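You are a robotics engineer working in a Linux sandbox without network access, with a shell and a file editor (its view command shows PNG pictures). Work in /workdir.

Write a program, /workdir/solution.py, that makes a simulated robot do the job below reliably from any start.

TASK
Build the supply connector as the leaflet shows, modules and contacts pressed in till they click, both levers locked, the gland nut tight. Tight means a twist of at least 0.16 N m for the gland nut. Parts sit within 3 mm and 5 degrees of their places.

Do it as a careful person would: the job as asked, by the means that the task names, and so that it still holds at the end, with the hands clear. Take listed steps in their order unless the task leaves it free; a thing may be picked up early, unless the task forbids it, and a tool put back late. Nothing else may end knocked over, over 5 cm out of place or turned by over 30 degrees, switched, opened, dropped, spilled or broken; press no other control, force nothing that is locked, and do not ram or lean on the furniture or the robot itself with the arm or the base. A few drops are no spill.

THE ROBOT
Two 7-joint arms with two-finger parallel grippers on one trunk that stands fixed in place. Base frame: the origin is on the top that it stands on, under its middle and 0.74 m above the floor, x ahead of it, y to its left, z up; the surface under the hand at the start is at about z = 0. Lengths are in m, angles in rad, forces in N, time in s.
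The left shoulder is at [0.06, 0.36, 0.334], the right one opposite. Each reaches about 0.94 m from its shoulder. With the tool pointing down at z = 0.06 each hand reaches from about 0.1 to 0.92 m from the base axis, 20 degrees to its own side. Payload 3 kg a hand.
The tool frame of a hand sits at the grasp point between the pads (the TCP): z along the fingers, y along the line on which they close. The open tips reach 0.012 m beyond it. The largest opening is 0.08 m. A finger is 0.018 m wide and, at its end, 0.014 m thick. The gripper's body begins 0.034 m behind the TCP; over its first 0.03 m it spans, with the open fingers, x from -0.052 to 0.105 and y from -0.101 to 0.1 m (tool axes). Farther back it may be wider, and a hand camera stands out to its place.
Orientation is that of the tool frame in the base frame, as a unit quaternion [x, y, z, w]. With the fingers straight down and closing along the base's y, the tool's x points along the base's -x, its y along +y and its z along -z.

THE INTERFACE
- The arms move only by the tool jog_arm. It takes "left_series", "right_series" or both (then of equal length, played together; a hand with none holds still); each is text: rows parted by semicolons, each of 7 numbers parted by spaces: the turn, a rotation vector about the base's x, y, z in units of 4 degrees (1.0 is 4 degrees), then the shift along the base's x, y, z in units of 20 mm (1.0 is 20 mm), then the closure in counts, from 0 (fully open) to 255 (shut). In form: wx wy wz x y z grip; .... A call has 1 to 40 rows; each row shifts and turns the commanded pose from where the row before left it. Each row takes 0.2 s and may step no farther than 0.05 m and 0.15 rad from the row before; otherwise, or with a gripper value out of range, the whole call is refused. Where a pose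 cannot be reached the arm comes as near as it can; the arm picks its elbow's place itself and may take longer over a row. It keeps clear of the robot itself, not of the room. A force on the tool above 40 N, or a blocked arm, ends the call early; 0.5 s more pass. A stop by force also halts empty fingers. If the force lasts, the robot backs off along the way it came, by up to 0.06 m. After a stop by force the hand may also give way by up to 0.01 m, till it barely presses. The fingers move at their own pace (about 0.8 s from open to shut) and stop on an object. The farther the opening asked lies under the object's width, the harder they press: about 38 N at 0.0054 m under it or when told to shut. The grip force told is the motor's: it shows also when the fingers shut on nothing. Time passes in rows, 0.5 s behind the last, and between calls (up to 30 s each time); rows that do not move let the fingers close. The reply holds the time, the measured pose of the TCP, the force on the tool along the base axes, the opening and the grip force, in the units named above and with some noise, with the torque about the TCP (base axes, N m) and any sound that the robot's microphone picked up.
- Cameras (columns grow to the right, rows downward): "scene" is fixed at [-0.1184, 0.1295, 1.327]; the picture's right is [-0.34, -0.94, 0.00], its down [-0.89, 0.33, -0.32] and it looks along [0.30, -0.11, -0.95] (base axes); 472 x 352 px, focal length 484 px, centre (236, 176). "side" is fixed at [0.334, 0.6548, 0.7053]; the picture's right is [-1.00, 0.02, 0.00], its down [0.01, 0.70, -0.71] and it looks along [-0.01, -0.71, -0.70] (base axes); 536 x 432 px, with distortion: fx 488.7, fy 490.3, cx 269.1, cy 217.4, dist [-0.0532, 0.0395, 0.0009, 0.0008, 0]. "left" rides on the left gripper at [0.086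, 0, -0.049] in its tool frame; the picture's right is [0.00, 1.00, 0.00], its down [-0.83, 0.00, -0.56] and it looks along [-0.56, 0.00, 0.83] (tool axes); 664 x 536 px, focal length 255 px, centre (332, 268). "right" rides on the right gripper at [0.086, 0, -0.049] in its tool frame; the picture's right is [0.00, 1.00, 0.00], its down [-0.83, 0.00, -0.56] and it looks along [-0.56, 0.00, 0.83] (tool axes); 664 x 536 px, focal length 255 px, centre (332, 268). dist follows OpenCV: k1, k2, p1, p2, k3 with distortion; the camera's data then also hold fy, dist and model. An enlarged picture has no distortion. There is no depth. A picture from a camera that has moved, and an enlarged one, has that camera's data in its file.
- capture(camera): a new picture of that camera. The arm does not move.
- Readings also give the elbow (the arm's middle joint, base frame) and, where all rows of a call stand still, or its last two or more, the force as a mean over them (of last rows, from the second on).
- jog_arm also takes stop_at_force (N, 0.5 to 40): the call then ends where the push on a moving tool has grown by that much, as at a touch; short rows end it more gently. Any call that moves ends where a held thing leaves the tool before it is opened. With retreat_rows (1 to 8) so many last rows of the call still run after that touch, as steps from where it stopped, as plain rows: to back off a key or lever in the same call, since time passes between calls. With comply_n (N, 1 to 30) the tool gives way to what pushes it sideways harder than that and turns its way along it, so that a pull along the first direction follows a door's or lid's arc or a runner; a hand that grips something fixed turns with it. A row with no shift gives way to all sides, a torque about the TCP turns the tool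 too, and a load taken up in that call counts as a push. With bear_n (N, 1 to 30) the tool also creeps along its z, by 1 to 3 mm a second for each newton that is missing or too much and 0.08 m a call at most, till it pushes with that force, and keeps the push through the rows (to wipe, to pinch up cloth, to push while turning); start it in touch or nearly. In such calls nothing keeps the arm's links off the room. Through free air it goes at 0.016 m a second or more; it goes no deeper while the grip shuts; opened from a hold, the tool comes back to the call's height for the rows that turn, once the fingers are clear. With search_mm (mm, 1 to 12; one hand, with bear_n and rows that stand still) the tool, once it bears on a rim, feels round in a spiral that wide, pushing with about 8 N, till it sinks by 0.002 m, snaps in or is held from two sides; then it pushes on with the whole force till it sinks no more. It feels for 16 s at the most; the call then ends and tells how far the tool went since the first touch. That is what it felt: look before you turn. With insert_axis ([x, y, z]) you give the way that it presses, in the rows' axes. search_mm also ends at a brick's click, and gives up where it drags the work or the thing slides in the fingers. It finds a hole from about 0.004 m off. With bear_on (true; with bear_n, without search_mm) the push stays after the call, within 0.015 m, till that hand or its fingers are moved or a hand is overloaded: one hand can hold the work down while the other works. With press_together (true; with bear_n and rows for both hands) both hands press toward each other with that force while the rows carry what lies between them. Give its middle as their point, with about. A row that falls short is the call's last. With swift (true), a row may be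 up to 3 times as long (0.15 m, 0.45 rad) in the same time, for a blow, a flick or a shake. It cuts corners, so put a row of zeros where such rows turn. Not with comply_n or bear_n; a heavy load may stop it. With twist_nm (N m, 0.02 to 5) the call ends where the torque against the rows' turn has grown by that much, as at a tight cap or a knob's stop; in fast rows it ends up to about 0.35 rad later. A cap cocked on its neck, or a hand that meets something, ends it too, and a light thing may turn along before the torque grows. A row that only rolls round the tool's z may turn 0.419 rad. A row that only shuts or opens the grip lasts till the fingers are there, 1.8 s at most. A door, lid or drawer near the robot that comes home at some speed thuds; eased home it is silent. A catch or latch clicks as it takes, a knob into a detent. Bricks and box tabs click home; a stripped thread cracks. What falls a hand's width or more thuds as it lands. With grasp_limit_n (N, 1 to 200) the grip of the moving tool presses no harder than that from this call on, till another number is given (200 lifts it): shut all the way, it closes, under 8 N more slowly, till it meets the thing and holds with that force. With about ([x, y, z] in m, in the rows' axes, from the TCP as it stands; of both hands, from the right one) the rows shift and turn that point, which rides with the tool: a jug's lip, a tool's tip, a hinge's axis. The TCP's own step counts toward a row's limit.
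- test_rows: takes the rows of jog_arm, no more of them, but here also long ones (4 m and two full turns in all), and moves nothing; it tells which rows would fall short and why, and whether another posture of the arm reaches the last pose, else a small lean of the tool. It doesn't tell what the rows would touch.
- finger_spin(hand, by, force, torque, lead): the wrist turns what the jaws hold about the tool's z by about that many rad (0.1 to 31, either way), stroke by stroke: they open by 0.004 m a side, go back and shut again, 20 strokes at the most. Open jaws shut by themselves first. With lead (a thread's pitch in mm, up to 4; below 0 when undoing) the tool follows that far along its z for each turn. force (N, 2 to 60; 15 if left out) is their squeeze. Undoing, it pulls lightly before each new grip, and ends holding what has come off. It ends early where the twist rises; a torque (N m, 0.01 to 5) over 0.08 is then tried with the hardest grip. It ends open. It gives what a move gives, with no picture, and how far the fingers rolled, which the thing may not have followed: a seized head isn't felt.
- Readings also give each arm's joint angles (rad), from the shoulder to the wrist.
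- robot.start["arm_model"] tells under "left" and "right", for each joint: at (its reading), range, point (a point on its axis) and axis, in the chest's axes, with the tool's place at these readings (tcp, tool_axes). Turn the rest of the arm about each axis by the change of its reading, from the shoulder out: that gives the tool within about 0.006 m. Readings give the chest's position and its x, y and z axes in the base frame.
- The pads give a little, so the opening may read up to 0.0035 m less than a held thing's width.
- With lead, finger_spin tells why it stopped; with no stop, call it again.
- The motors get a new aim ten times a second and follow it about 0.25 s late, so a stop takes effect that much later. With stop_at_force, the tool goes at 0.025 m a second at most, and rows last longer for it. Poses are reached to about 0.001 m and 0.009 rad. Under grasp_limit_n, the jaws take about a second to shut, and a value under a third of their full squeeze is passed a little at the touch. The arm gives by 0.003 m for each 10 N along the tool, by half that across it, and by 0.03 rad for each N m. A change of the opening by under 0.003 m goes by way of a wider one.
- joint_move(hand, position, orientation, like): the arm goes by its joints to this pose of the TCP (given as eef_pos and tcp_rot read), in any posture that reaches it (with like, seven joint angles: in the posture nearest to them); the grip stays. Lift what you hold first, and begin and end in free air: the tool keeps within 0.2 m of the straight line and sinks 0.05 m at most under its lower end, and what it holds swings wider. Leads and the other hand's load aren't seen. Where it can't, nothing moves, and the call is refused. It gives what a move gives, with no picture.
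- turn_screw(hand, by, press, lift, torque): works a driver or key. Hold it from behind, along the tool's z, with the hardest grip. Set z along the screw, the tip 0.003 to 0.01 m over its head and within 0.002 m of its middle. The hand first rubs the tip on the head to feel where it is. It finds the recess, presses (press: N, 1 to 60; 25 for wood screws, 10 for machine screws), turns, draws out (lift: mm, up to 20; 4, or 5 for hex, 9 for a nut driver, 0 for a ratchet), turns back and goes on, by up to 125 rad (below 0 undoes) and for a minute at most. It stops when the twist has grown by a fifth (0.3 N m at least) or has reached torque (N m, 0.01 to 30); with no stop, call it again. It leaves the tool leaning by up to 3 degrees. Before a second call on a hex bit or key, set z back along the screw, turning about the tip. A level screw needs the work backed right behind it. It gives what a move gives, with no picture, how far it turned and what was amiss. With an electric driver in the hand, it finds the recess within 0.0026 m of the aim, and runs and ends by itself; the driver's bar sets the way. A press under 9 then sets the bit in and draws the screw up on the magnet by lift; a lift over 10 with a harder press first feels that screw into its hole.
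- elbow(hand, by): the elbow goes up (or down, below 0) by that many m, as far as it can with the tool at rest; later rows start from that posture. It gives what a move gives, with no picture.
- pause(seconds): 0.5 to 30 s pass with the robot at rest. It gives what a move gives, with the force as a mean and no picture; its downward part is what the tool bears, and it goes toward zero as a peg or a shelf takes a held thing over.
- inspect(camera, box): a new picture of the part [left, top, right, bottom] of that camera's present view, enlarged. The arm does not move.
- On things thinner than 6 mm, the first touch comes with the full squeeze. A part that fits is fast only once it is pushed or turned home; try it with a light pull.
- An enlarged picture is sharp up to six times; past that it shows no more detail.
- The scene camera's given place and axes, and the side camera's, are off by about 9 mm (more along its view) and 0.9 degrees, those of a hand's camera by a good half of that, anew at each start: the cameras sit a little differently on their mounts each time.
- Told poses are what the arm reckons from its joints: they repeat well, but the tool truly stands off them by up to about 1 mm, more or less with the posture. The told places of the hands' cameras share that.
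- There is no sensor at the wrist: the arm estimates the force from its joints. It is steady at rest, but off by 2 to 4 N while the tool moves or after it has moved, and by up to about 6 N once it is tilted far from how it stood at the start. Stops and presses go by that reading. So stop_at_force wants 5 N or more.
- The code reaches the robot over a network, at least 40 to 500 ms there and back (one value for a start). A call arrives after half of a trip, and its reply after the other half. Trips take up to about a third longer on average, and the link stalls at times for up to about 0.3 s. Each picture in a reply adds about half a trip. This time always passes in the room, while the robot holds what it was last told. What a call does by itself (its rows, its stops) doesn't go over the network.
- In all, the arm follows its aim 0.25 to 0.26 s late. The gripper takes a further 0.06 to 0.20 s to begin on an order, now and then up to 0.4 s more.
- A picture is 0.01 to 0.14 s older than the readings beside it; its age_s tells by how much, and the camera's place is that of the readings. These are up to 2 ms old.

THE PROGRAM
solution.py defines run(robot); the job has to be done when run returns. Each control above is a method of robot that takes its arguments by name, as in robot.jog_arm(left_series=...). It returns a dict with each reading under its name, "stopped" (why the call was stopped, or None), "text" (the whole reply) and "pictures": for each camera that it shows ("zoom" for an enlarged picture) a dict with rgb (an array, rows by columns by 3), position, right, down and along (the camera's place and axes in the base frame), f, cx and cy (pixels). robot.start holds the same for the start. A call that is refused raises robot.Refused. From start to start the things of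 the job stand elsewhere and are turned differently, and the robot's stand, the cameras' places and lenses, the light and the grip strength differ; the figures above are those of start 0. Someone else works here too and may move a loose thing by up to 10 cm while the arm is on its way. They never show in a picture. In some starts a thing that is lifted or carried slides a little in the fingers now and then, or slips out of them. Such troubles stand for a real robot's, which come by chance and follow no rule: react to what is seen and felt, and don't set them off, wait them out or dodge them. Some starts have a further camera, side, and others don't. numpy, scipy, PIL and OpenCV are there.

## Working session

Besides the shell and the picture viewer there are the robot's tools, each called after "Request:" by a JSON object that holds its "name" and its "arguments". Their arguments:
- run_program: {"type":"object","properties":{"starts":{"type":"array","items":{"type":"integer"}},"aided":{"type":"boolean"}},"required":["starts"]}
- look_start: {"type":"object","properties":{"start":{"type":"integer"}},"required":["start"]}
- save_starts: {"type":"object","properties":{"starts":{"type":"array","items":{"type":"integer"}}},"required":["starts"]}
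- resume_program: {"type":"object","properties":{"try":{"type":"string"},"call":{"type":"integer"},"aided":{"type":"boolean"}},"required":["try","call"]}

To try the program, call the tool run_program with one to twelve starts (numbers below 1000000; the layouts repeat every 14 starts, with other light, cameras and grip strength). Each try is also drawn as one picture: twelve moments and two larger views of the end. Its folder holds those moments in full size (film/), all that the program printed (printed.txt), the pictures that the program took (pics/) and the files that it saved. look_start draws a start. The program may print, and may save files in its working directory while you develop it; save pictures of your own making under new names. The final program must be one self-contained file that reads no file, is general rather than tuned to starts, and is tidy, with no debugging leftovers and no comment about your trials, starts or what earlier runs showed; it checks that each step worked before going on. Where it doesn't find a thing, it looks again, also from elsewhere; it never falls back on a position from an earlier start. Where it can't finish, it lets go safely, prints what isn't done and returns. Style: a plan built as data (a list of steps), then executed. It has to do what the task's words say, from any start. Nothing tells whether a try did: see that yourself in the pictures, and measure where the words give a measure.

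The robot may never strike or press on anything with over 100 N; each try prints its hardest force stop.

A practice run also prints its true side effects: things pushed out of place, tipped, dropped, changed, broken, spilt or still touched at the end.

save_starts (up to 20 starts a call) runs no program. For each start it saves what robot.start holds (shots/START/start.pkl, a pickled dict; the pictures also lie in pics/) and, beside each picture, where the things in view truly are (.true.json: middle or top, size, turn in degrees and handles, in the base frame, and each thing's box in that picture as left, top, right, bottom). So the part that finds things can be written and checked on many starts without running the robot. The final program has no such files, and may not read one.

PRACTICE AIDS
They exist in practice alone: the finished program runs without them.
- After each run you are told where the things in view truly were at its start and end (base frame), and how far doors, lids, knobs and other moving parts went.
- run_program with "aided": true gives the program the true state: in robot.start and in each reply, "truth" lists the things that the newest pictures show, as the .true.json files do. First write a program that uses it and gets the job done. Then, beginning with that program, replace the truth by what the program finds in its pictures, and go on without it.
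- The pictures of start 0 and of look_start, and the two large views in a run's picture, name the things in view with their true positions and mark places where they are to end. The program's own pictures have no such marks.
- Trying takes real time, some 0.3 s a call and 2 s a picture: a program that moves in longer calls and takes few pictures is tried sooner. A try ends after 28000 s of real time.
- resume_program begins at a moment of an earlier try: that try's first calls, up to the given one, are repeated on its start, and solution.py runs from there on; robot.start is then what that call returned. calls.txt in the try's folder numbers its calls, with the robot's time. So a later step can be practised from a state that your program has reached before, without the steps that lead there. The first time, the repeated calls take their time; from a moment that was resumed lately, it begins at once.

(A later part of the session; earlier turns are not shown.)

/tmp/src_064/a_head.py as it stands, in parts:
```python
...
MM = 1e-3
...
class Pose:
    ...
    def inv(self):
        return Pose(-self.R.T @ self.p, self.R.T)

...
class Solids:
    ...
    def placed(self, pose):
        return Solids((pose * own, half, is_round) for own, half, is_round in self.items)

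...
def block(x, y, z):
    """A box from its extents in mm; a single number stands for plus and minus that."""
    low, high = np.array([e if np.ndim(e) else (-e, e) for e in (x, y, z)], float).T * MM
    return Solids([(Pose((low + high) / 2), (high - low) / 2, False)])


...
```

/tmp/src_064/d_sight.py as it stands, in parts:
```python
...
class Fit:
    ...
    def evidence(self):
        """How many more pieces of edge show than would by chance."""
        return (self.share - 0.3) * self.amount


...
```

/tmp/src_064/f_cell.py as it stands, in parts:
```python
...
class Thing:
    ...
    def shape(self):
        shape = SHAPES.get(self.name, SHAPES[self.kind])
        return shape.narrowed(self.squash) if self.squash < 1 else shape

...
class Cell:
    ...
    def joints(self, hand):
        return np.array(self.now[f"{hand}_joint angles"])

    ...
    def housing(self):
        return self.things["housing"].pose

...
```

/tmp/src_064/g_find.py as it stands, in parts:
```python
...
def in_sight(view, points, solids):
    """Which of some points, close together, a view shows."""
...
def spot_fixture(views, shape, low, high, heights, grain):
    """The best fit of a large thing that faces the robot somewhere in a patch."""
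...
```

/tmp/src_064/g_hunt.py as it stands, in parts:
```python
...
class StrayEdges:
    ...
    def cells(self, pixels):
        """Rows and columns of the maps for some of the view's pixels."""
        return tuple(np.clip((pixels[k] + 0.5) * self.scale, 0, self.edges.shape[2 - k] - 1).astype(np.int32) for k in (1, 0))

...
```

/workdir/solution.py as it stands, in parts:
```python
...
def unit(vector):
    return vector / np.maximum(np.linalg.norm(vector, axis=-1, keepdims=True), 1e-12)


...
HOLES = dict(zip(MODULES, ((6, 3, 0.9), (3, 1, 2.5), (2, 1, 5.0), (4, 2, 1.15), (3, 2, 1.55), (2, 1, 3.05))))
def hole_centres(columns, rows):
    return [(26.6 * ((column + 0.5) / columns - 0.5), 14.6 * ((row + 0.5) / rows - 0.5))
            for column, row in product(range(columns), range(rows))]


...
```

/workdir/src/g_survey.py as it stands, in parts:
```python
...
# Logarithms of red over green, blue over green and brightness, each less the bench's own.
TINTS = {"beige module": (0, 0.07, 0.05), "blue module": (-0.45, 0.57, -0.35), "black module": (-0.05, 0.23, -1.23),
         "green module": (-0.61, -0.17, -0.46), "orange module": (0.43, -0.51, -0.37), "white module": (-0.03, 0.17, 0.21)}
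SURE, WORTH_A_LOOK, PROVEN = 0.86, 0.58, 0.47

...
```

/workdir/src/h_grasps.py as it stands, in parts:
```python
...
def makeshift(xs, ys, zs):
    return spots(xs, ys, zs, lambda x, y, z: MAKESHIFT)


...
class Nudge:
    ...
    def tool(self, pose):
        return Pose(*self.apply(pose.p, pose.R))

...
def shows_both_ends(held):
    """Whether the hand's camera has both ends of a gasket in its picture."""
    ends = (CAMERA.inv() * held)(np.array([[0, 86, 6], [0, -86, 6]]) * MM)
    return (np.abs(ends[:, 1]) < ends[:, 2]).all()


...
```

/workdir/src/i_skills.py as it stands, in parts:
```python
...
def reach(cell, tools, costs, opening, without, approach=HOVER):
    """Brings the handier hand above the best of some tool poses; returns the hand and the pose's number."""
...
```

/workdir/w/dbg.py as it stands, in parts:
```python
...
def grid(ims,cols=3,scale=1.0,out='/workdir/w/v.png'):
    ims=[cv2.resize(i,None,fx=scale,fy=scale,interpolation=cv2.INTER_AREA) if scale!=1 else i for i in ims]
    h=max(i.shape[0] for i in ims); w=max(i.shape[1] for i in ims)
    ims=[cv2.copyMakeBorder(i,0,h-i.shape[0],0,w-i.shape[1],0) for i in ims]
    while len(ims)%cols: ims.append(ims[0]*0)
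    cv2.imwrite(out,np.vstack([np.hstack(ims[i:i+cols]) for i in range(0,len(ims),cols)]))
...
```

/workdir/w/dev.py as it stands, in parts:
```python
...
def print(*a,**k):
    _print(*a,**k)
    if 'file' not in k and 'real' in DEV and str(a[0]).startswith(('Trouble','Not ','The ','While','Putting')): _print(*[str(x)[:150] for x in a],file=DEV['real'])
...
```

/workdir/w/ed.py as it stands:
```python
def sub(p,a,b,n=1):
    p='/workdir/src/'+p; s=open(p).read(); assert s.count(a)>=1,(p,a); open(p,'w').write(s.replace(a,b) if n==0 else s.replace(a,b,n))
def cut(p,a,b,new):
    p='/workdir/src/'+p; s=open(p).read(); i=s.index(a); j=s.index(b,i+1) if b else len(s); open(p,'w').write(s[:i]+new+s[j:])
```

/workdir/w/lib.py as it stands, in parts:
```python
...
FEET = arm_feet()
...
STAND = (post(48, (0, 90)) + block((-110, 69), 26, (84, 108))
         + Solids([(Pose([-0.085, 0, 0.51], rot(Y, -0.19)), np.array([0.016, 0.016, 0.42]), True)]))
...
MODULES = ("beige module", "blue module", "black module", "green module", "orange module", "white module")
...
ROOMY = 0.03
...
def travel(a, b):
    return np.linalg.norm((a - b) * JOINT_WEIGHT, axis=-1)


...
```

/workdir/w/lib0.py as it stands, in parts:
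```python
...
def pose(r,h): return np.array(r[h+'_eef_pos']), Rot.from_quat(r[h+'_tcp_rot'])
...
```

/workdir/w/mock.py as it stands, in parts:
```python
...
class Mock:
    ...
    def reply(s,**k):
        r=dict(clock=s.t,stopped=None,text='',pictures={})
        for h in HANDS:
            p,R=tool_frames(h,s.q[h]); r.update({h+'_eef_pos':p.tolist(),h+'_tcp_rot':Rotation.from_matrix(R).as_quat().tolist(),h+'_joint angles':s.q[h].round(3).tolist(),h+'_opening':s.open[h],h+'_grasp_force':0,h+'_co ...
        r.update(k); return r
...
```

```bash
cd /workdir/w; grep -a "^push\|^pressed" ../runs/070_start140/calls.log; cd ../src; awk 'length>120 && !/DEBUG\(/ {print FILENAME":"FNR": "$0}' *.py
```

```text
push 22 [ 4.8 -0.3  0.2] [ 1.6 -0.4  1.9] 1
pressed 0.2 [ 1.6 -0.4  1.9] 1
a_head.py:112:         close = ((self.p + reach > flat.min(0, initial=np.inf)) & (self.p - reach < flat.max(0, initial=-np.inf))).all(1)
a_head.py:113:         for p, R, half, is_round, extent in zip(*(values[close] for values in (self.p, self.R, self.half, self.round, reach))):
a_head.py:142:         across = np.where(self.round, self.half[:, 0] * np.hypot(slant[:, 0], slant[:, 1]), (slant * self.half)[:, :2].sum(1))
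d_sight.py:190:         fits = [fit_shape(views, shape, moved(pose, shape, ways @ values), ways / 3, others, finest, int(coarseness > 3))
f_cell.py:72:         self.clicks += sum("heard" in line and ("snap" in line or "click" in line) for line in self.now["text"].splitlines())
f_cell.py:75:                 self.tools[hand] = Pose(reply[f"{hand}_eef_pos"], Rotation.from_quat(reply[f"{hand}_tcp_rot"]).as_matrix())
f_cell.py:127:         solids = block(2000, 2000, (-500, 0)) + limits.placed(self.housing if "housing" in self.things else Pose(X * 0.26))
f_cell.py:232:         cost = travel(q, self.joints(hand) if start is None else start) + 2 * (1 - slack / ROOMY) ** 2 + 3 * (q[:, 5] < 0)
f_cell.py:271:         screens = self.solids([thing for thing in self.things.values() if np.allclose(thing.middle, point)]) + FEET + STAND
f_cell.py:290:     return [point + rot(Z, bearing * DEG) @ rot(Y, slant * DEG) @ Z * distance for bearing in bearings for slant in slants]
g_find.py:150:     """Points on some lines, evenly spread as seen from a direction; the lines' directions there; their length as seen."""
g_find.py:207:     """For each module, how like its holes the top of one at a pose looks (-1 to 1); middling if that is out of sight."""
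g_find.py:210:     patterns = np.array([np.clip(np.linalg.norm(grid[:, None] - hole_centres(*counts), axis=2).min(1) - bore + 0.5, 0, 1)
g_find.py:215:         if unit(view.pose.p - pose.p) @ pose.R[:, 2] > 0.4 and in_sight(view, top[len(top) // 2, ::17], solids).mean() > 0.9:
g_hunt.py:50:         return tuple(np.clip((pixels[k] + 0.5) * self.scale, 0, self.edges.shape[2 - k] - 1).astype(np.int32) for k in (1, 0))
g_hunt.py:84:         rows, columns = self.cells([x * float(view.f) + float(view.centre[0]), y * float(view.f) + float(view.centre[1])])
g_survey.py:31:          "green module": (-0.61, -0.17, -0.46), "orange module": (0.43, -0.51, -0.37), "white module": (-0.03, 0.17, 0.21)}
g_survey.py:79:     fits = [spot_fixture([view], housing.shape, middle - 0.04, middle + 0.04, height + np.array([-3, 0, 3]) * MM, 3 * MM)
g_survey.py:365:     merits = [fit.evidence() / max(fits[0].amount, 1) + bonus + (0.05 + 0.2 * sighting.certain) * (fit.pose.R[2, 2] > 0.9)
h_grasps.py:30:                (Z, 36, spots([0], (-5.5, 5.5), [18]) + makeshift((-16, -8), [0], [18]) + makeshift([0], (-11, 11), [18]))],
h_grasps.py:31:     "contact": [(X, 11, spots([0], (0, -4, 4, -6, 6, -8, 8), (24, 28, 32), lambda x, y, z: y * y / 16 + abs(z - 28) / 6)),
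h_grasps.py:34:     "gasket": [(X, 57.2, spots([0], (-24, -20, -10, 10, 20, 24), (6.5, 8, 9.5, 10.5), lambda x, y, z: abs(y) / 15 + z - 6.5)),
h_grasps.py:72:     """By how much the hand stands off a grasp where there is no room for it; the closing fingers bring the part along."""
h_grasps.py:129:                 cost += (6 if by_the_ends else 3 * abs(lean)) + 3 * (kind == "gasket" and not shows_both_ends(tool.inv()))
h_grasps.py:161:     possible = np.array([[not nudge or grasp.openings[0] <= grasp.width + wider <= grasp.openings[1]] for grasp in options])
h_grasps.py:244:     places = np.array(list(product(np.arange(0.2, 0.49, 0.02), cell.housing.p[1] + np.arange(-0.44, 0.45, 0.02), [0.004])))
i_skills.py:23:     "gasket": Fitting(80, 13, 7, 8, tuple([(0, side * y, 6) for y in (45, 35, 25)] for side in (1, -1)), straddle=0.049),
i_skills.py:55:     # The pitch of a contact or of a part seen face on hardly shows: it counts as unchanged unless that fits clearly worse.
i_skills.py:179:     if not (0.3 * thing.width if thing.gives else max(thing.width - 4.5 * MM, 1.2 * MM)) < width < thing.width + 2.5 * MM:
i_skills.py:268:     return thing.kind == "gasket" and np.hypot(*offset.p[:2]) < 0.02 and offset.p[2] < 0.05 and abs(offset.R[1, 1]) > 0.95
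```

```bash
cd /workdir/w; python - <<'E'
from ed import *
sub('a_head.py','''        close = ((self.p + reach > flat.min(0, initial=np.inf)) & (self.p - reach < flat.max(0, initial=-np.inf))).all(1)
        for p, R, half, is_round, extent in zip(*(values[close] for values in (self.p, self.R, self.half, self.round, reach))):
''','''        low, high = flat.min(0, initial=np.inf), flat.max(0, initial=-np.inf)
        for k in np.flatnonzero(((self.p + reach > low) & (self.p - reach < high)).all(1)):
            p, R, half, is_round, extent = self.p[k], self.R[k], self.half[k], self.round[k], reach[k]
''')
sub('a_head.py','''        across = np.where(self.round, self.half[:, 0] * np.hypot(slant[:, 0], slant[:, 1]), (slant * self.half)[:, :2].sum(1))
''','''        across = np.where(self.round, self.half[:, 0] * np.hypot(*slant.T[:2]), (slant * self.half)[:, :2].sum(1))
''')
sub('d_sight.py','''ways / 3, others, finest, int(coarseness > 3))
''','''ways / 3, others, finest,
                          int(coarseness > 3))
''')
sub('f_cell.py','''        self.clicks += sum("heard" in line and ("snap" in line or "click" in line) for line in self.now["text"].splitlines())
''','''        sounds = [line for line in self.now["text"].splitlines() if "heard" in line]
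        self.clicks += sum("snap" in line or "click" in line for line in sounds)
''')
sub('f_cell.py','''                self.tools[hand] = Pose(reply[f"{hand}_eef_pos"], Rotation.from_quat(reply[f"{hand}_tcp_rot"]).as_matrix())
''','''                axes = Rotation.from_quat(reply[f"{hand}_tcp_rot"]).as_matrix()
                self.tools[hand] = Pose(reply[f"{hand}_eef_pos"], axes)
''')
sub('f_cell.py','''        solids = block(2000, 2000, (-500, 0)) + limits.placed(self.housing if "housing" in self.things else Pose(X * 0.26))
''','''        middle = self.housing if "housing" in self.things else Pose(X * 0.26)
        solids = block(2000, 2000, (-500, 0)) + limits.placed(middle)
''')
sub('f_cell.py','''        cost = travel(q, self.joints(hand) if start is None else start) + 2 * (1 - slack / ROOMY) ** 2 + 3 * (q[:, 5] < 0)
''','''        start = self.joints(hand) if start is None else start
        cost = travel(q, start) + 2 * (1 - slack / ROOMY) ** 2 + 3 * (q[:, 5] < 0)
''')
sub('f_cell.py','''        screens = self.solids([thing for thing in self.things.values() if np.allclose(thing.middle, point)]) + FEET + STAND
''','''        targets = [thing for thing in self.things.values() if np.allclose(thing.middle, point)]
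        screens = self.solids(targets) + FEET + STAND
''')
sub('f_cell.py','''@ Z * distance for bearing in bearings for slant in slants]''','''@ Z * distance
            for bearing, slant in product(bearings, slants)]''')
sub('g_find.py','''"""Points on some lines, evenly spread as seen from a direction; the lines' directions there; their length as seen."""''','''"""Points on some lines, evenly spread as seen from a direction, the lines' ways there and their length as seen."""''')
sub('g_find.py','''(-1 to 1); middling if that is out of sight."""''','''(-1 to 1); middling if it is hidden."""''')
sub('g_hunt.py','''        return tuple(np.clip((pixels[k] + 0.5) * self.scale, 0, self.edges.shape[2 - k] - 1).astype(np.int32) for k in (1, 0))
''','''        return tuple(np.clip((pixels[k] + 0.5) * self.scale, 0, self.edges.shape[2 - k] - 1).astype(np.int32)
                     for k in (1, 0))
''')
sub('g_hunt.py','''        rows, columns = self.cells([x * float(view.f) + float(view.centre[0]), y * float(view.f) + float(view.centre[1])])
''','''        rows, columns = self.cells([part * float(view.f) + float(middle) for part, middle in zip((x, y), view.centre)])
''')
cut('g_survey.py','TINTS = {','SURE, WORTH','''TINTS = dict(zip(MODULES, ((0, 0.07, 0.05), (-0.45, 0.57, -0.35), (-0.05, 0.23, -1.23),
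                           (-0.61, -0.17, -0.46), (0.43, -0.51, -0.37), (-0.03, 0.17, 0.21))))
''')
sub('g_survey.py','''    fits = [spot_fixture([view], housing.shape, middle - 0.04, middle + 0.04, height + np.array([-3, 0, 3]) * MM, 3 * MM)
            for height in np.array([-15, -6, 3, 12]) * MM]
''','''    fits = [spot_fixture([view], housing.shape, middle - 0.04, middle + 0.04, heights, 3 * MM)
            for heights in np.arange(-18, 16, 3).reshape(4, 3) * MM]
''')
sub('g_survey.py','''    merits = [fit.evidence() / max(fits[0].amount, 1) + bonus + (0.05 + 0.2 * sighting.certain) * (fit.pose.R[2, 2] > 0.9)
''','''    if_upright = 0.05 + 0.2 * sighting.certain
    merits = [fit.evidence() / max(fits[0].amount, 1) + bonus + if_upright * (fit.pose.R[2, 2] > 0.9)
''')
sub('h_grasps.py',''' + makeshift((-16, -8), [0], [18]) + makeshift([0], (-11, 11), [18]))],''','''
                + makeshift((-16, -8), [0], [18]) + makeshift([0], (-11, 11), [18]))],''')
sub('h_grasps.py','''(24, 28, 32), lambda x, y, z: y * y''','''(24, 28, 32),
                              lambda x, y, z: y * y''')
sub('h_grasps.py','''(6.5, 8, 9.5, 10.5), lambda''','''(6.5, 8, 9.5, 10.5),
                               lambda''')
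sub('h_grasps.py','''"""By how much the hand stands off a grasp where there is no room for it; the closing fingers bring the part along."""''','''"""By how much the hand stands off a grasp that there is no room for; the closing fingers bring the part along."""''')
sub('h_grasps.py','''                cost += (6 if by_the_ends else 3 * abs(lean)) + 3 * (kind == "gasket" and not shows_both_ends(tool.inv()))
''','''                cost += 6 if by_the_ends else 3 * abs(lean)
                cost += 3 * (kind == "gasket" and not shows_both_ends(tool.inv()))
''')
sub('h_grasps.py','''grasp.openings[1]] for grasp in options])''','''grasp.openings[1]]
                         for grasp in options])''')
sub('h_grasps.py','''    places = np.array(list(product(np.arange(0.2, 0.49, 0.02), cell.housing.p[1] + np.arange(-0.44, 0.45, 0.02), [0.004])))
''','''    xs, ys = np.arange(0.2, 0.49, 0.02), cell.housing.p[1] + np.arange(-0.44, 0.45, 0.02)
    places = np.array(list(product(xs, ys, [0.004])))
''')
sub('i_skills.py','''for side in (1, -1)), straddle=0.049),''','''for side in (1, -1)),
                      straddle=0.049),''')
sub('i_skills.py','''hardly shows: it counts as unchanged unless that fits clearly worse.''','''hardly shows: it counts as unchanged unless that fits badly.''')
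sub('i_skills.py','''    if not (0.3 * thing.width if thing.gives else max(thing.width - 4.5 * MM, 1.2 * MM)) < width < thing.width + 2.5 * MM:
''','''    least = 0.3 * thing.width if thing.gives else max(thing.width - 4.5 * MM, 1.2 * MM)
    if not least < width < thing.width + 2.5 * MM:
''')
sub('i_skills.py','''    return thing.kind == "gasket" and np.hypot(*offset.p[:2]) < 0.02 and offset.p[2] < 0.05 and abs(offset.R[1, 1]) > 0.95
''','''    return (thing.kind == "gasket" and np.hypot(*offset.p[:2]) < 0.02 and offset.p[2] < 0.05
            and abs(offset.R[1, 1]) > 0.95)
''')
E
sed -n 203,225p ../src/g_find.py; grep -n "total" ../src/*.py; python -c "
import numpy as np; print(np.arange(-18, 16, 3).reshape(4, 3))"
```

```text
    return red - green


def hole_likeness(views, pose, solids):
    """For each module, how like its holes the top of one at a pose looks (-1 to 1); middling if it is hidden."""
    grid = np.mgrid[-13:13.1:0.5, -7:7.1:0.5].reshape(2, -1).T
    shifts = np.mgrid[-1.5:1.6:0.5, -1.5:1.6:0.5].reshape(2, -1).T
    patterns = np.array([np.clip(np.linalg.norm(grid[:, None] - hole_centres(*counts), axis=2).min(1) - bore + 0.5, 0, 1)
                         for *counts, bore in HOLES.values()])
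    patterns = unit(patterns - patterns.mean(1, keepdims=True))
    top, scores = pose(np.dstack([grid + shifts[:, None], np.full((len(shifts), len(grid)), 36)]) * MM), []
    for view in views:
        if unit(view.pose.p - pose.p) @ pose.R[:, 2] > 0.4 and in_sight(view, top[len(top) // 2, ::17], solids).mean() > 0.9:
            shade = view.sample(view.project(top)).mean(2)
            scores.append((unit(shade - shade.mean(1, keepdims=True)) @ patterns.T).max(0))
    return dict(zip(HOLES, np.mean(scores or [np.full(len(HOLES), 0.3)], axis=0)))


def weigh(views, shape, pose, ways, others):
    """Fits a shape to some views at once, then judges it in each by itself, as every camera is a little off."""
    pose = fit_shape(views, shape, pose, ways, others, 3 * MM, 2).pose
    fits = [fit_shape([view], shape, pose, freedom(view.pose.R.T[:2] * MM), others) for view in views]
    amount = sum(fit.amount for fit in fits)
../src/d_sight.py:77:        self.total = max(len(points), 1)
../src/g_find.py:91:        total = np.zeros([side.stop - side.start for side in window], np.uint16)
../src/g_find.py:95:            total += self.layer(layer)[plane, i:i + total.shape[0], j:j + total.shape[1]]
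../src/g_find.py:96:        return total * np.float32(1 / 255 / len(points))
[[-18 -15 -12]
 [ -9  -6  -3]
 [  0   3   6]
 [  9  12  15]]
```

```bash
cd /workdir/w && grep -n "patterns = np.array" -A3 src/g_find.py && grep -n "if unit(view.pose.p - pose.p)" -B4 -A4 src/g_find.py && sed -n 70,82p src/d_sight.py && grep -n "\.total" src/*.py; cat build.sh
```

```text
#!/bin/bash
# build.sh            -> w/lib.py
# build.sh final      -> solution.py without hooks
# build.sh dev [file] -> solution.py with hooks (and a driver)
cd /workdir; cat src/[a-z]_*.py > w/lib.py
if [ "$1" = final ]; then grep -v '^ *DEBUG(' w/lib.py > solution.py; fi
if [ "$1" = dev ]; then cat w/lib.py w/dev.py $2 w/tail.py > solution.py; fi
cat >> w/lib.py <<'F'

DEBUG=print
def show(P): return '%s yaw %.2f tilt %.2f'%(np.round(P.p*1e3,2),np.arctan2(P.R[1,0],P.R[0,0])/DEG,np.arccos(np.clip(P.R[2,2],-1,1))/DEG)
Fgrep: src/g_find.py: No such file or directory
```

```bash
cd /workdir && ls . src w | head -150; grep -n "patterns = np.array" -B6 -A6 src/g_find.py && grep -n "if unit(view.pose.p - pose.p)" -B4 -A4 src/g_find.py && sed -n 70,82p src/d_sight.py && grep -n "\.total" src/*.py; cat w/ed.py
```

```text
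.:
pics
runs
shots
solution.py
src
start0
w

src:
a_head.py
b_kin.py
c_parts.py
d_sight.py
e_paths.py
f_cell.py
g_find.py
g_hunt.py
g_survey.py
h_grasps.py
i_skills.py
z_plan.py

w:
a.txt
any.py
b.txt
ba.py
brief.sh
build.sh
c.py
calib.pkl
cmp.py
col.py
dbg.py
dev.py
dl.sh
drop.py
e.py
e1.py
e2.py
e3.py
e4.py
e5.py
e6.py
e7.py
e8.py
e9.py
ed.py
he0.pkl
k0.py
layouts.pkl
lib.py
lib0.py
log.sh
m0.png
m12.png
m4.png
m8.png
meas.py
mklay.py
mkr.py
mock.py
mont.py
mounts.pkl
o1.txt
o2.txt
p1.py
p2.py
pfit.py
r.py
r2.py
st.png
stitch.py
t1.py
t10.py
t100.py
t101.py
t102.py
t103.py
t104.py
t11.py
t12.py
t13.py
t14.py
t15.py
t16.py
t17.py
t18.py
t19.py
t2.py
t20.py
t21.py
t22.py
t23.py
t24.py
t25.py
t26.py
t27.py
t28.py
t29.py
t3.py
t30.py
t31.out
t31.py
t32.py
t33.py
t34.py
t35.py
t36.py
t37.py
t38.py
t39.py
t4.py
t40.py
t41.py
t42.py
t43.py
t44.py
t45.py
t46.py
t47.py
t48.py
t49.py
t5.py
t50.py
t51.py
t52.py
t53.py
t54.py
t6.py
t60.py
t61.py
t62.py
t63.py
t64.py
t7.py
t70.py
t71.py
t72.py
t73.py
t74.py
t75.py
t8.py
t80.py
t81.py
t82.py
t83.py
t84.py
204-
205-
206-def hole_likeness(views, pose, solids):
207-    """For each module, how like its holes the top of one at a pose looks (-1 to 1); middling if it is hidden."""
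208-    grid = np.mgrid[-13:13.1:0.5, -7:7.1:0.5].reshape(2, -1).T
209-    shifts = np.mgrid[-1.5:1.6:0.5, -1.5:1.6:0.5].reshape(2, -1).T
210:    patterns = np.array([np.clip(np.linalg.norm(grid[:, None] - hole_centres(*counts), axis=2).min(1) - bore + 0.5, 0, 1)
211-                         for *counts, bore in HOLES.values()])
212-    patterns = unit(patterns - patterns.mean(1, keepdims=True))
213-    top, scores = pose(np.dstack([grid + shifts[:, None], np.full((len(shifts), len(grid)), 36)]) * MM), []
214-    for view in views:
215-        if unit(view.pose.p - pose.p) @ pose.R[:, 2] > 0.4 and in_sight(view, top[len(top) // 2, ::17], solids).mean() > 0.9:
216-            shade = view.sample(view.project(top)).mean(2)
211-                         for *counts, bore in HOLES.values()])
212-    patterns = unit(patterns - patterns.mean(1, keepdims=True))
213-    top, scores = pose(np.dstack([grid + shifts[:, None], np.full((len(shifts), len(grid)), 36)]) * MM), []
214-    for view in views:
215:        if unit(view.pose.p - pose.p) @ pose.R[:, 2] > 0.4 and in_sight(view, top[len(top) // 2, ::17], solids).mean() > 0.9:
216-            shade = view.sample(view.project(top)).mean(2)
217-            scores.append((unit(shade - shade.mean(1, keepdims=True)) @ patterns.T).max(0))
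218-    return dict(zip(HOLES, np.mean(scores or [np.full(len(HOLES), 0.3)], axis=0)))
219-
        counts = np.minimum(np.ceil(lengths / piece), 60).astype(int)
        self.line = np.repeat(np.arange(len(lines)), counts)
        share = (np.arange(counts.sum()) - (np.cumsum(counts) - counts)[self.line] + 0.5) / counts[self.line]
        span = (lines[:, 1] - lines[:, 0])[self.line]
        points = lines[self.line, 0] + span * share[:, None]
        screens = shape.solids.placed(pose) + (others + view.blinds).near_line(view.pose.p, middle, shape.radius)
        seen = view.holds(points, 3 * self.step)
        self.total = max(len(points), 1)
        seen[seen] = ~screens.hide(points[seen] + unit(view.pose.p - points[seen]) * 1.5 * MM, view.pose.p)
        self.line, self.points, span = self.line[seen], points[seen], (span / counts[self.line, None])[seen]
        self.pixels = view.project(self.points)
        along = view.project(self.points + span / 2) - view.project(self.points - span / 2)
        self.weight = np.minimum(np.linalg.norm(along, axis=1) / piece, 1)
src/d_sight.py:77:        self.total = max(len(points), 1)
def sub(p,a,b,n=1):
    p='/workdir/src/'+p; s=open(p).read(); assert s.count(a)>=1,(p,a); open(p,'w').write(s.replace(a,b) if n==0 else s.replace(a,b,n))
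def cut(p,a,b,new):
    p='/workdir/src/'+p; s=open(p).read(); i=s.index(a); j=s.index(b,i+1) if b else len(s); open(p,'w').write(s[:i]+new+s[j:])
```

```bash
cd /workdir/w && python - <<'E'
from ed import *
sub('g_find.py','''    patterns = np.array([np.clip(np.linalg.norm(grid[:, None] - hole_centres(*counts), axis=2).min(1) - bore + 0.5, 0, 1)
                         for *counts, bore in HOLES.values()])
''','''    patterns = np.clip([np.linalg.norm(grid[:, None] - hole_centres(*counts), axis=2).min(1) - bore + 0.5
                        for *counts, bore in HOLES.values()], 0, 1)
''')
sub('g_find.py','''        if unit(view.pose.p - pose.p) @ pose.R[:, 2] > 0.4 and in_sight(view, top[len(top) // 2, ::17], solids).mean() > 0.9:
''','''        facing = unit(view.pose.p - pose.p) @ pose.R[:, 2] > 0.4
        if facing and in_sight(view, top[len(top) // 2, ::17], solids).mean() > 0.9:
''')
sub('d_sight.py','''        self.total = max(len(points), 1)
''','')
E
./build.sh final; python unused.py ../solution.py; awk 'length>120' ../solution.py; grep -n DEBUG ../solution.py; wc ../solution.py; cd ..; python -c "import solution; print(len(solution.PLAN) if hasattr(solution,'PLAN') else 'ok')"; grep -n -i -E "trial|start [0-9]|earlier run|layout" solution.py
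```

```text
unused ['run', '__mul__', '__call__', '__add__']
attrs never read set()
undefined set()
  2849  17972 141194 ../solution.py
21
```

```bash
cd /workdir/w && ./build.sh dev && cat tail.py && cat dev.py | head -80; cp -r /workdir/src /tmp/src_071
```

```text
_run=run
def run(robot):
    real=sys.stdout; sys.stdout=DEV['log']
    DEV['real']=real
    try: _run(robot); print('END',file=DEV['log'])
    except Exception as e:
        traceback.print_exc(file=DEV['log']); print('CRASH',repr(e)[:200],file=real)
    finally:
        DEV['log'].flush(); sys.stdout=real


# ===== development hooks =====
import pickle, time, traceback, sys
np.set_printoptions(precision=4,suppress=True,linewidth=200)
def short(r): return ' | '.join(l for l in r['text'].split('\n') if not l.startswith(('left_','right_','chest','clock','left joints allow','right joints allow')))
def show(P): return '%s yaw %.2f tilt %.2f'%(np.round(P.p*1e3,2),np.arctan2(P.R[1,0],P.R[0,0])/DEG,np.arccos(np.clip(P.R[2,2],-1,1))/DEG)
DEBUG=print
DEV=dict(n=0,calls=0,log=open('calls.log','w'),tag='',truth={})
def gaps(cell,h,q):
    c=arm_spheres(link_frames(h,q)); T=tool_frames(h,q); o=HANDS[1-HANDS.index(h)]; oc=arm_spheres(link_frames(o,cell.joints(o)))
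    f=lambda a:'%d@%d'%(a.min()*1e3,a.argmin()); out=''
    for nm,S in (('feet',FEET),('stand',STAND)):
        d=S.distance(c)-LINK_RADII
        out+=' %s links %s hand %s'%(nm,[f(d[:,LINK_OF==k].min(1)) for k in range(2,6)],f((S.distance(carried(HAND_SPHERES,*T))-HAND_SPHERES[:,3]).min(1)))
    g=lambda i,j:f(sphere_gap(c[:,LINK_OF==i],LINK_RADII[LINK_OF==i],c[:,LINK_OF==j],LINK_RADII[LINK_OF==j]))
    return out+' other '+f(sphere_gap(c[:,LINK_OF>0],LINK_RADII[LINK_OF>0],oc,LINK_RADII))+' self %s'%{(i,j):g(i,j) for i,j in ((0,5),(0,6),(1,4),(1,5),(1,6),(2,6),(4,6))}+' room '+f(joint_room(q))
_ask=Cell.ask
def ask(self,control,**k):
    DEV['calls']+=1
    h=k.get('hand') or k.get('camera') or ('left' if 'left_series' in k else 'right')
    try: r=_ask(self,control,**k)
    except Exception as e:
        print('EXC',DEV['calls'],control,e,file=DEV['log'],flush=True); DEV['calls']-=1
        if control=='joint_move': print('EXC from',self.joints(h).tolist(),'to',np.round(k['like'],3).tolist(),gaps(self,h,np.linspace(self.joints(h),k['like'],30)),file=DEV['log'],flush=True)
        raise
    o={a:(len(b.split(';')) if a.endswith('series') else b) for a,b in k.items() if a not in('position','orientation','like','hand','camera')}
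    if h in HANDS:
        print(DEV['calls'],'t=%.1f'%r['clock'],control,h,o,'p',np.round(self.tool(h).p*1e3,1),'F',r[h+'_contact_force'],'open %.1f'%(r[h+'_opening']*1e3),'g',r[h+'_grasp_force'],('q %s drift %.2f'%(r[h+'_joint angles'],np.abs(self.joints(h)-k['like']).max()) if control=='joint_move' else ''),'' if control in('inspect','capture') else short(r),file=DEV['log'],flush=True)
    if r.get('truth'): DEV['truth']=r['truth']
    return r
Cell.ask=ask
_look=Cell.look
def look(self,hand,box=None):
    v=_look(self,hand,box); DEV['n']+=1; v.id=DEV['n']
    pic=self.now['pictures'][hand if box is None else 'zoom']
    pickle.dump(dict(png=cv2.imencode('.png',v.rgb)[1],pic={a:b for a,b in pic.items() if a!='rgb'},hand=hand,mount=(self.mounts[hand].p,self.mounts[hand].R),
        blinds=[(p.p,p.R,h,r) for p,h,r in v.blinds.items],tool=(self.tool(hand).p,self.tool(hand).R),opening=self.opening(hand),call=DEV['calls'],truth=self.now.get('truth'),
        things={n:(t.kind,t.pose.p,t.pose.R,t.fitted) for n,t in self.things.items()},
        load=self.loads[hand] and (self.loads[hand][0].name,self.loads[hand][1].p,self.loads[hand][1].R),caller=[f.name for f in traceback.extract_stack()[-5:-1]]),open('v%03d.pkl'%DEV['n'],'wb'))
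    print('     view',DEV['n'],file=DEV['log'],flush=True)
    return v
Cell.look=look
def dump(cell,tag):
    d={k:v for k,v in cell.__dict__.items() if k not in('robot','now')}
    def enc(x):
        if isinstance(x,Pose): return ('Pose',x.p,x.R)
        if isinstance(x,Thing): return ('Thing',{k:enc(v) for k,v in x.__dict__.items()})
        if isinstance(x,dict): return {k:enc(v) for k,v in x.items()}
        if isinstance(x,tuple): return ('tuple',[enc(v) for v in x])
        return x
    pickle.dump((enc(d),DEV['calls'],DEV['n'],{k:v for k,v in cell.now.items() if k!='pictures'},cell.robot.start['pictures']),open(f's{tag}.pkl','wb')); _print('STATE',tag,'call',DEV['calls'])
def restore(robot,path):
    d,DEV['calls'],DEV['n'],now,pics=pickle.load(open(path,'rb'))
    def dec(x):
        if isinstance(x,dict): return {k:dec(v) for k,v in x.items()}
        if isinstance(x,tuple):
            if x[0]=='Pose': return Pose(x[1],x[2])
            if x[0]=='Thing': return Thing(**dec(x[1]))
            return tuple(dec(v) for v in x[1])
        return x
    robot.start.update({**now,**robot.start,'pictures':pics})
    cell=Cell(robot); cell.__dict__.update(dec(d))
    for h,l in cell.loads.items():
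        if l: cell.loads[h]=cell.things[l[0].name],l[1]
    return cell
def from_truth(cell,robot):
    LAY=pickle.load(open('/workdir/w/layouts.pkl','rb'))
    for k,L in LAY.items():
        c=[t['centre'] for t in robot.start['truth'] if t['name']=='connector leaflet'][0]
        a,p,R=L['leaflet']
        if np.linalg.norm((p+R@[.0965,0,0]-c)[:2])<.003: break
    print('layout',k)
    for n,(a,p,R) in L.items():
        n={'contact':'first contact','contact2':'second contact'}.get(n,n); cell.things[n]=Thing(n,a,Pose(p,R),a in('housing','leaflet'))
    cell.searching=False; cell.set_housing(cell.housing)
def checkpoint(cell,step):
    n=[s.title for s in PLAN].index(step.title)
    dump(cell,'%d_%d'%(n,cell.tries)); import resource; return 'step %d cpu %d rss %d'%(n,time.process_time(),resource.getrusage(0).ru_maxrss/1024)
_print=print
```

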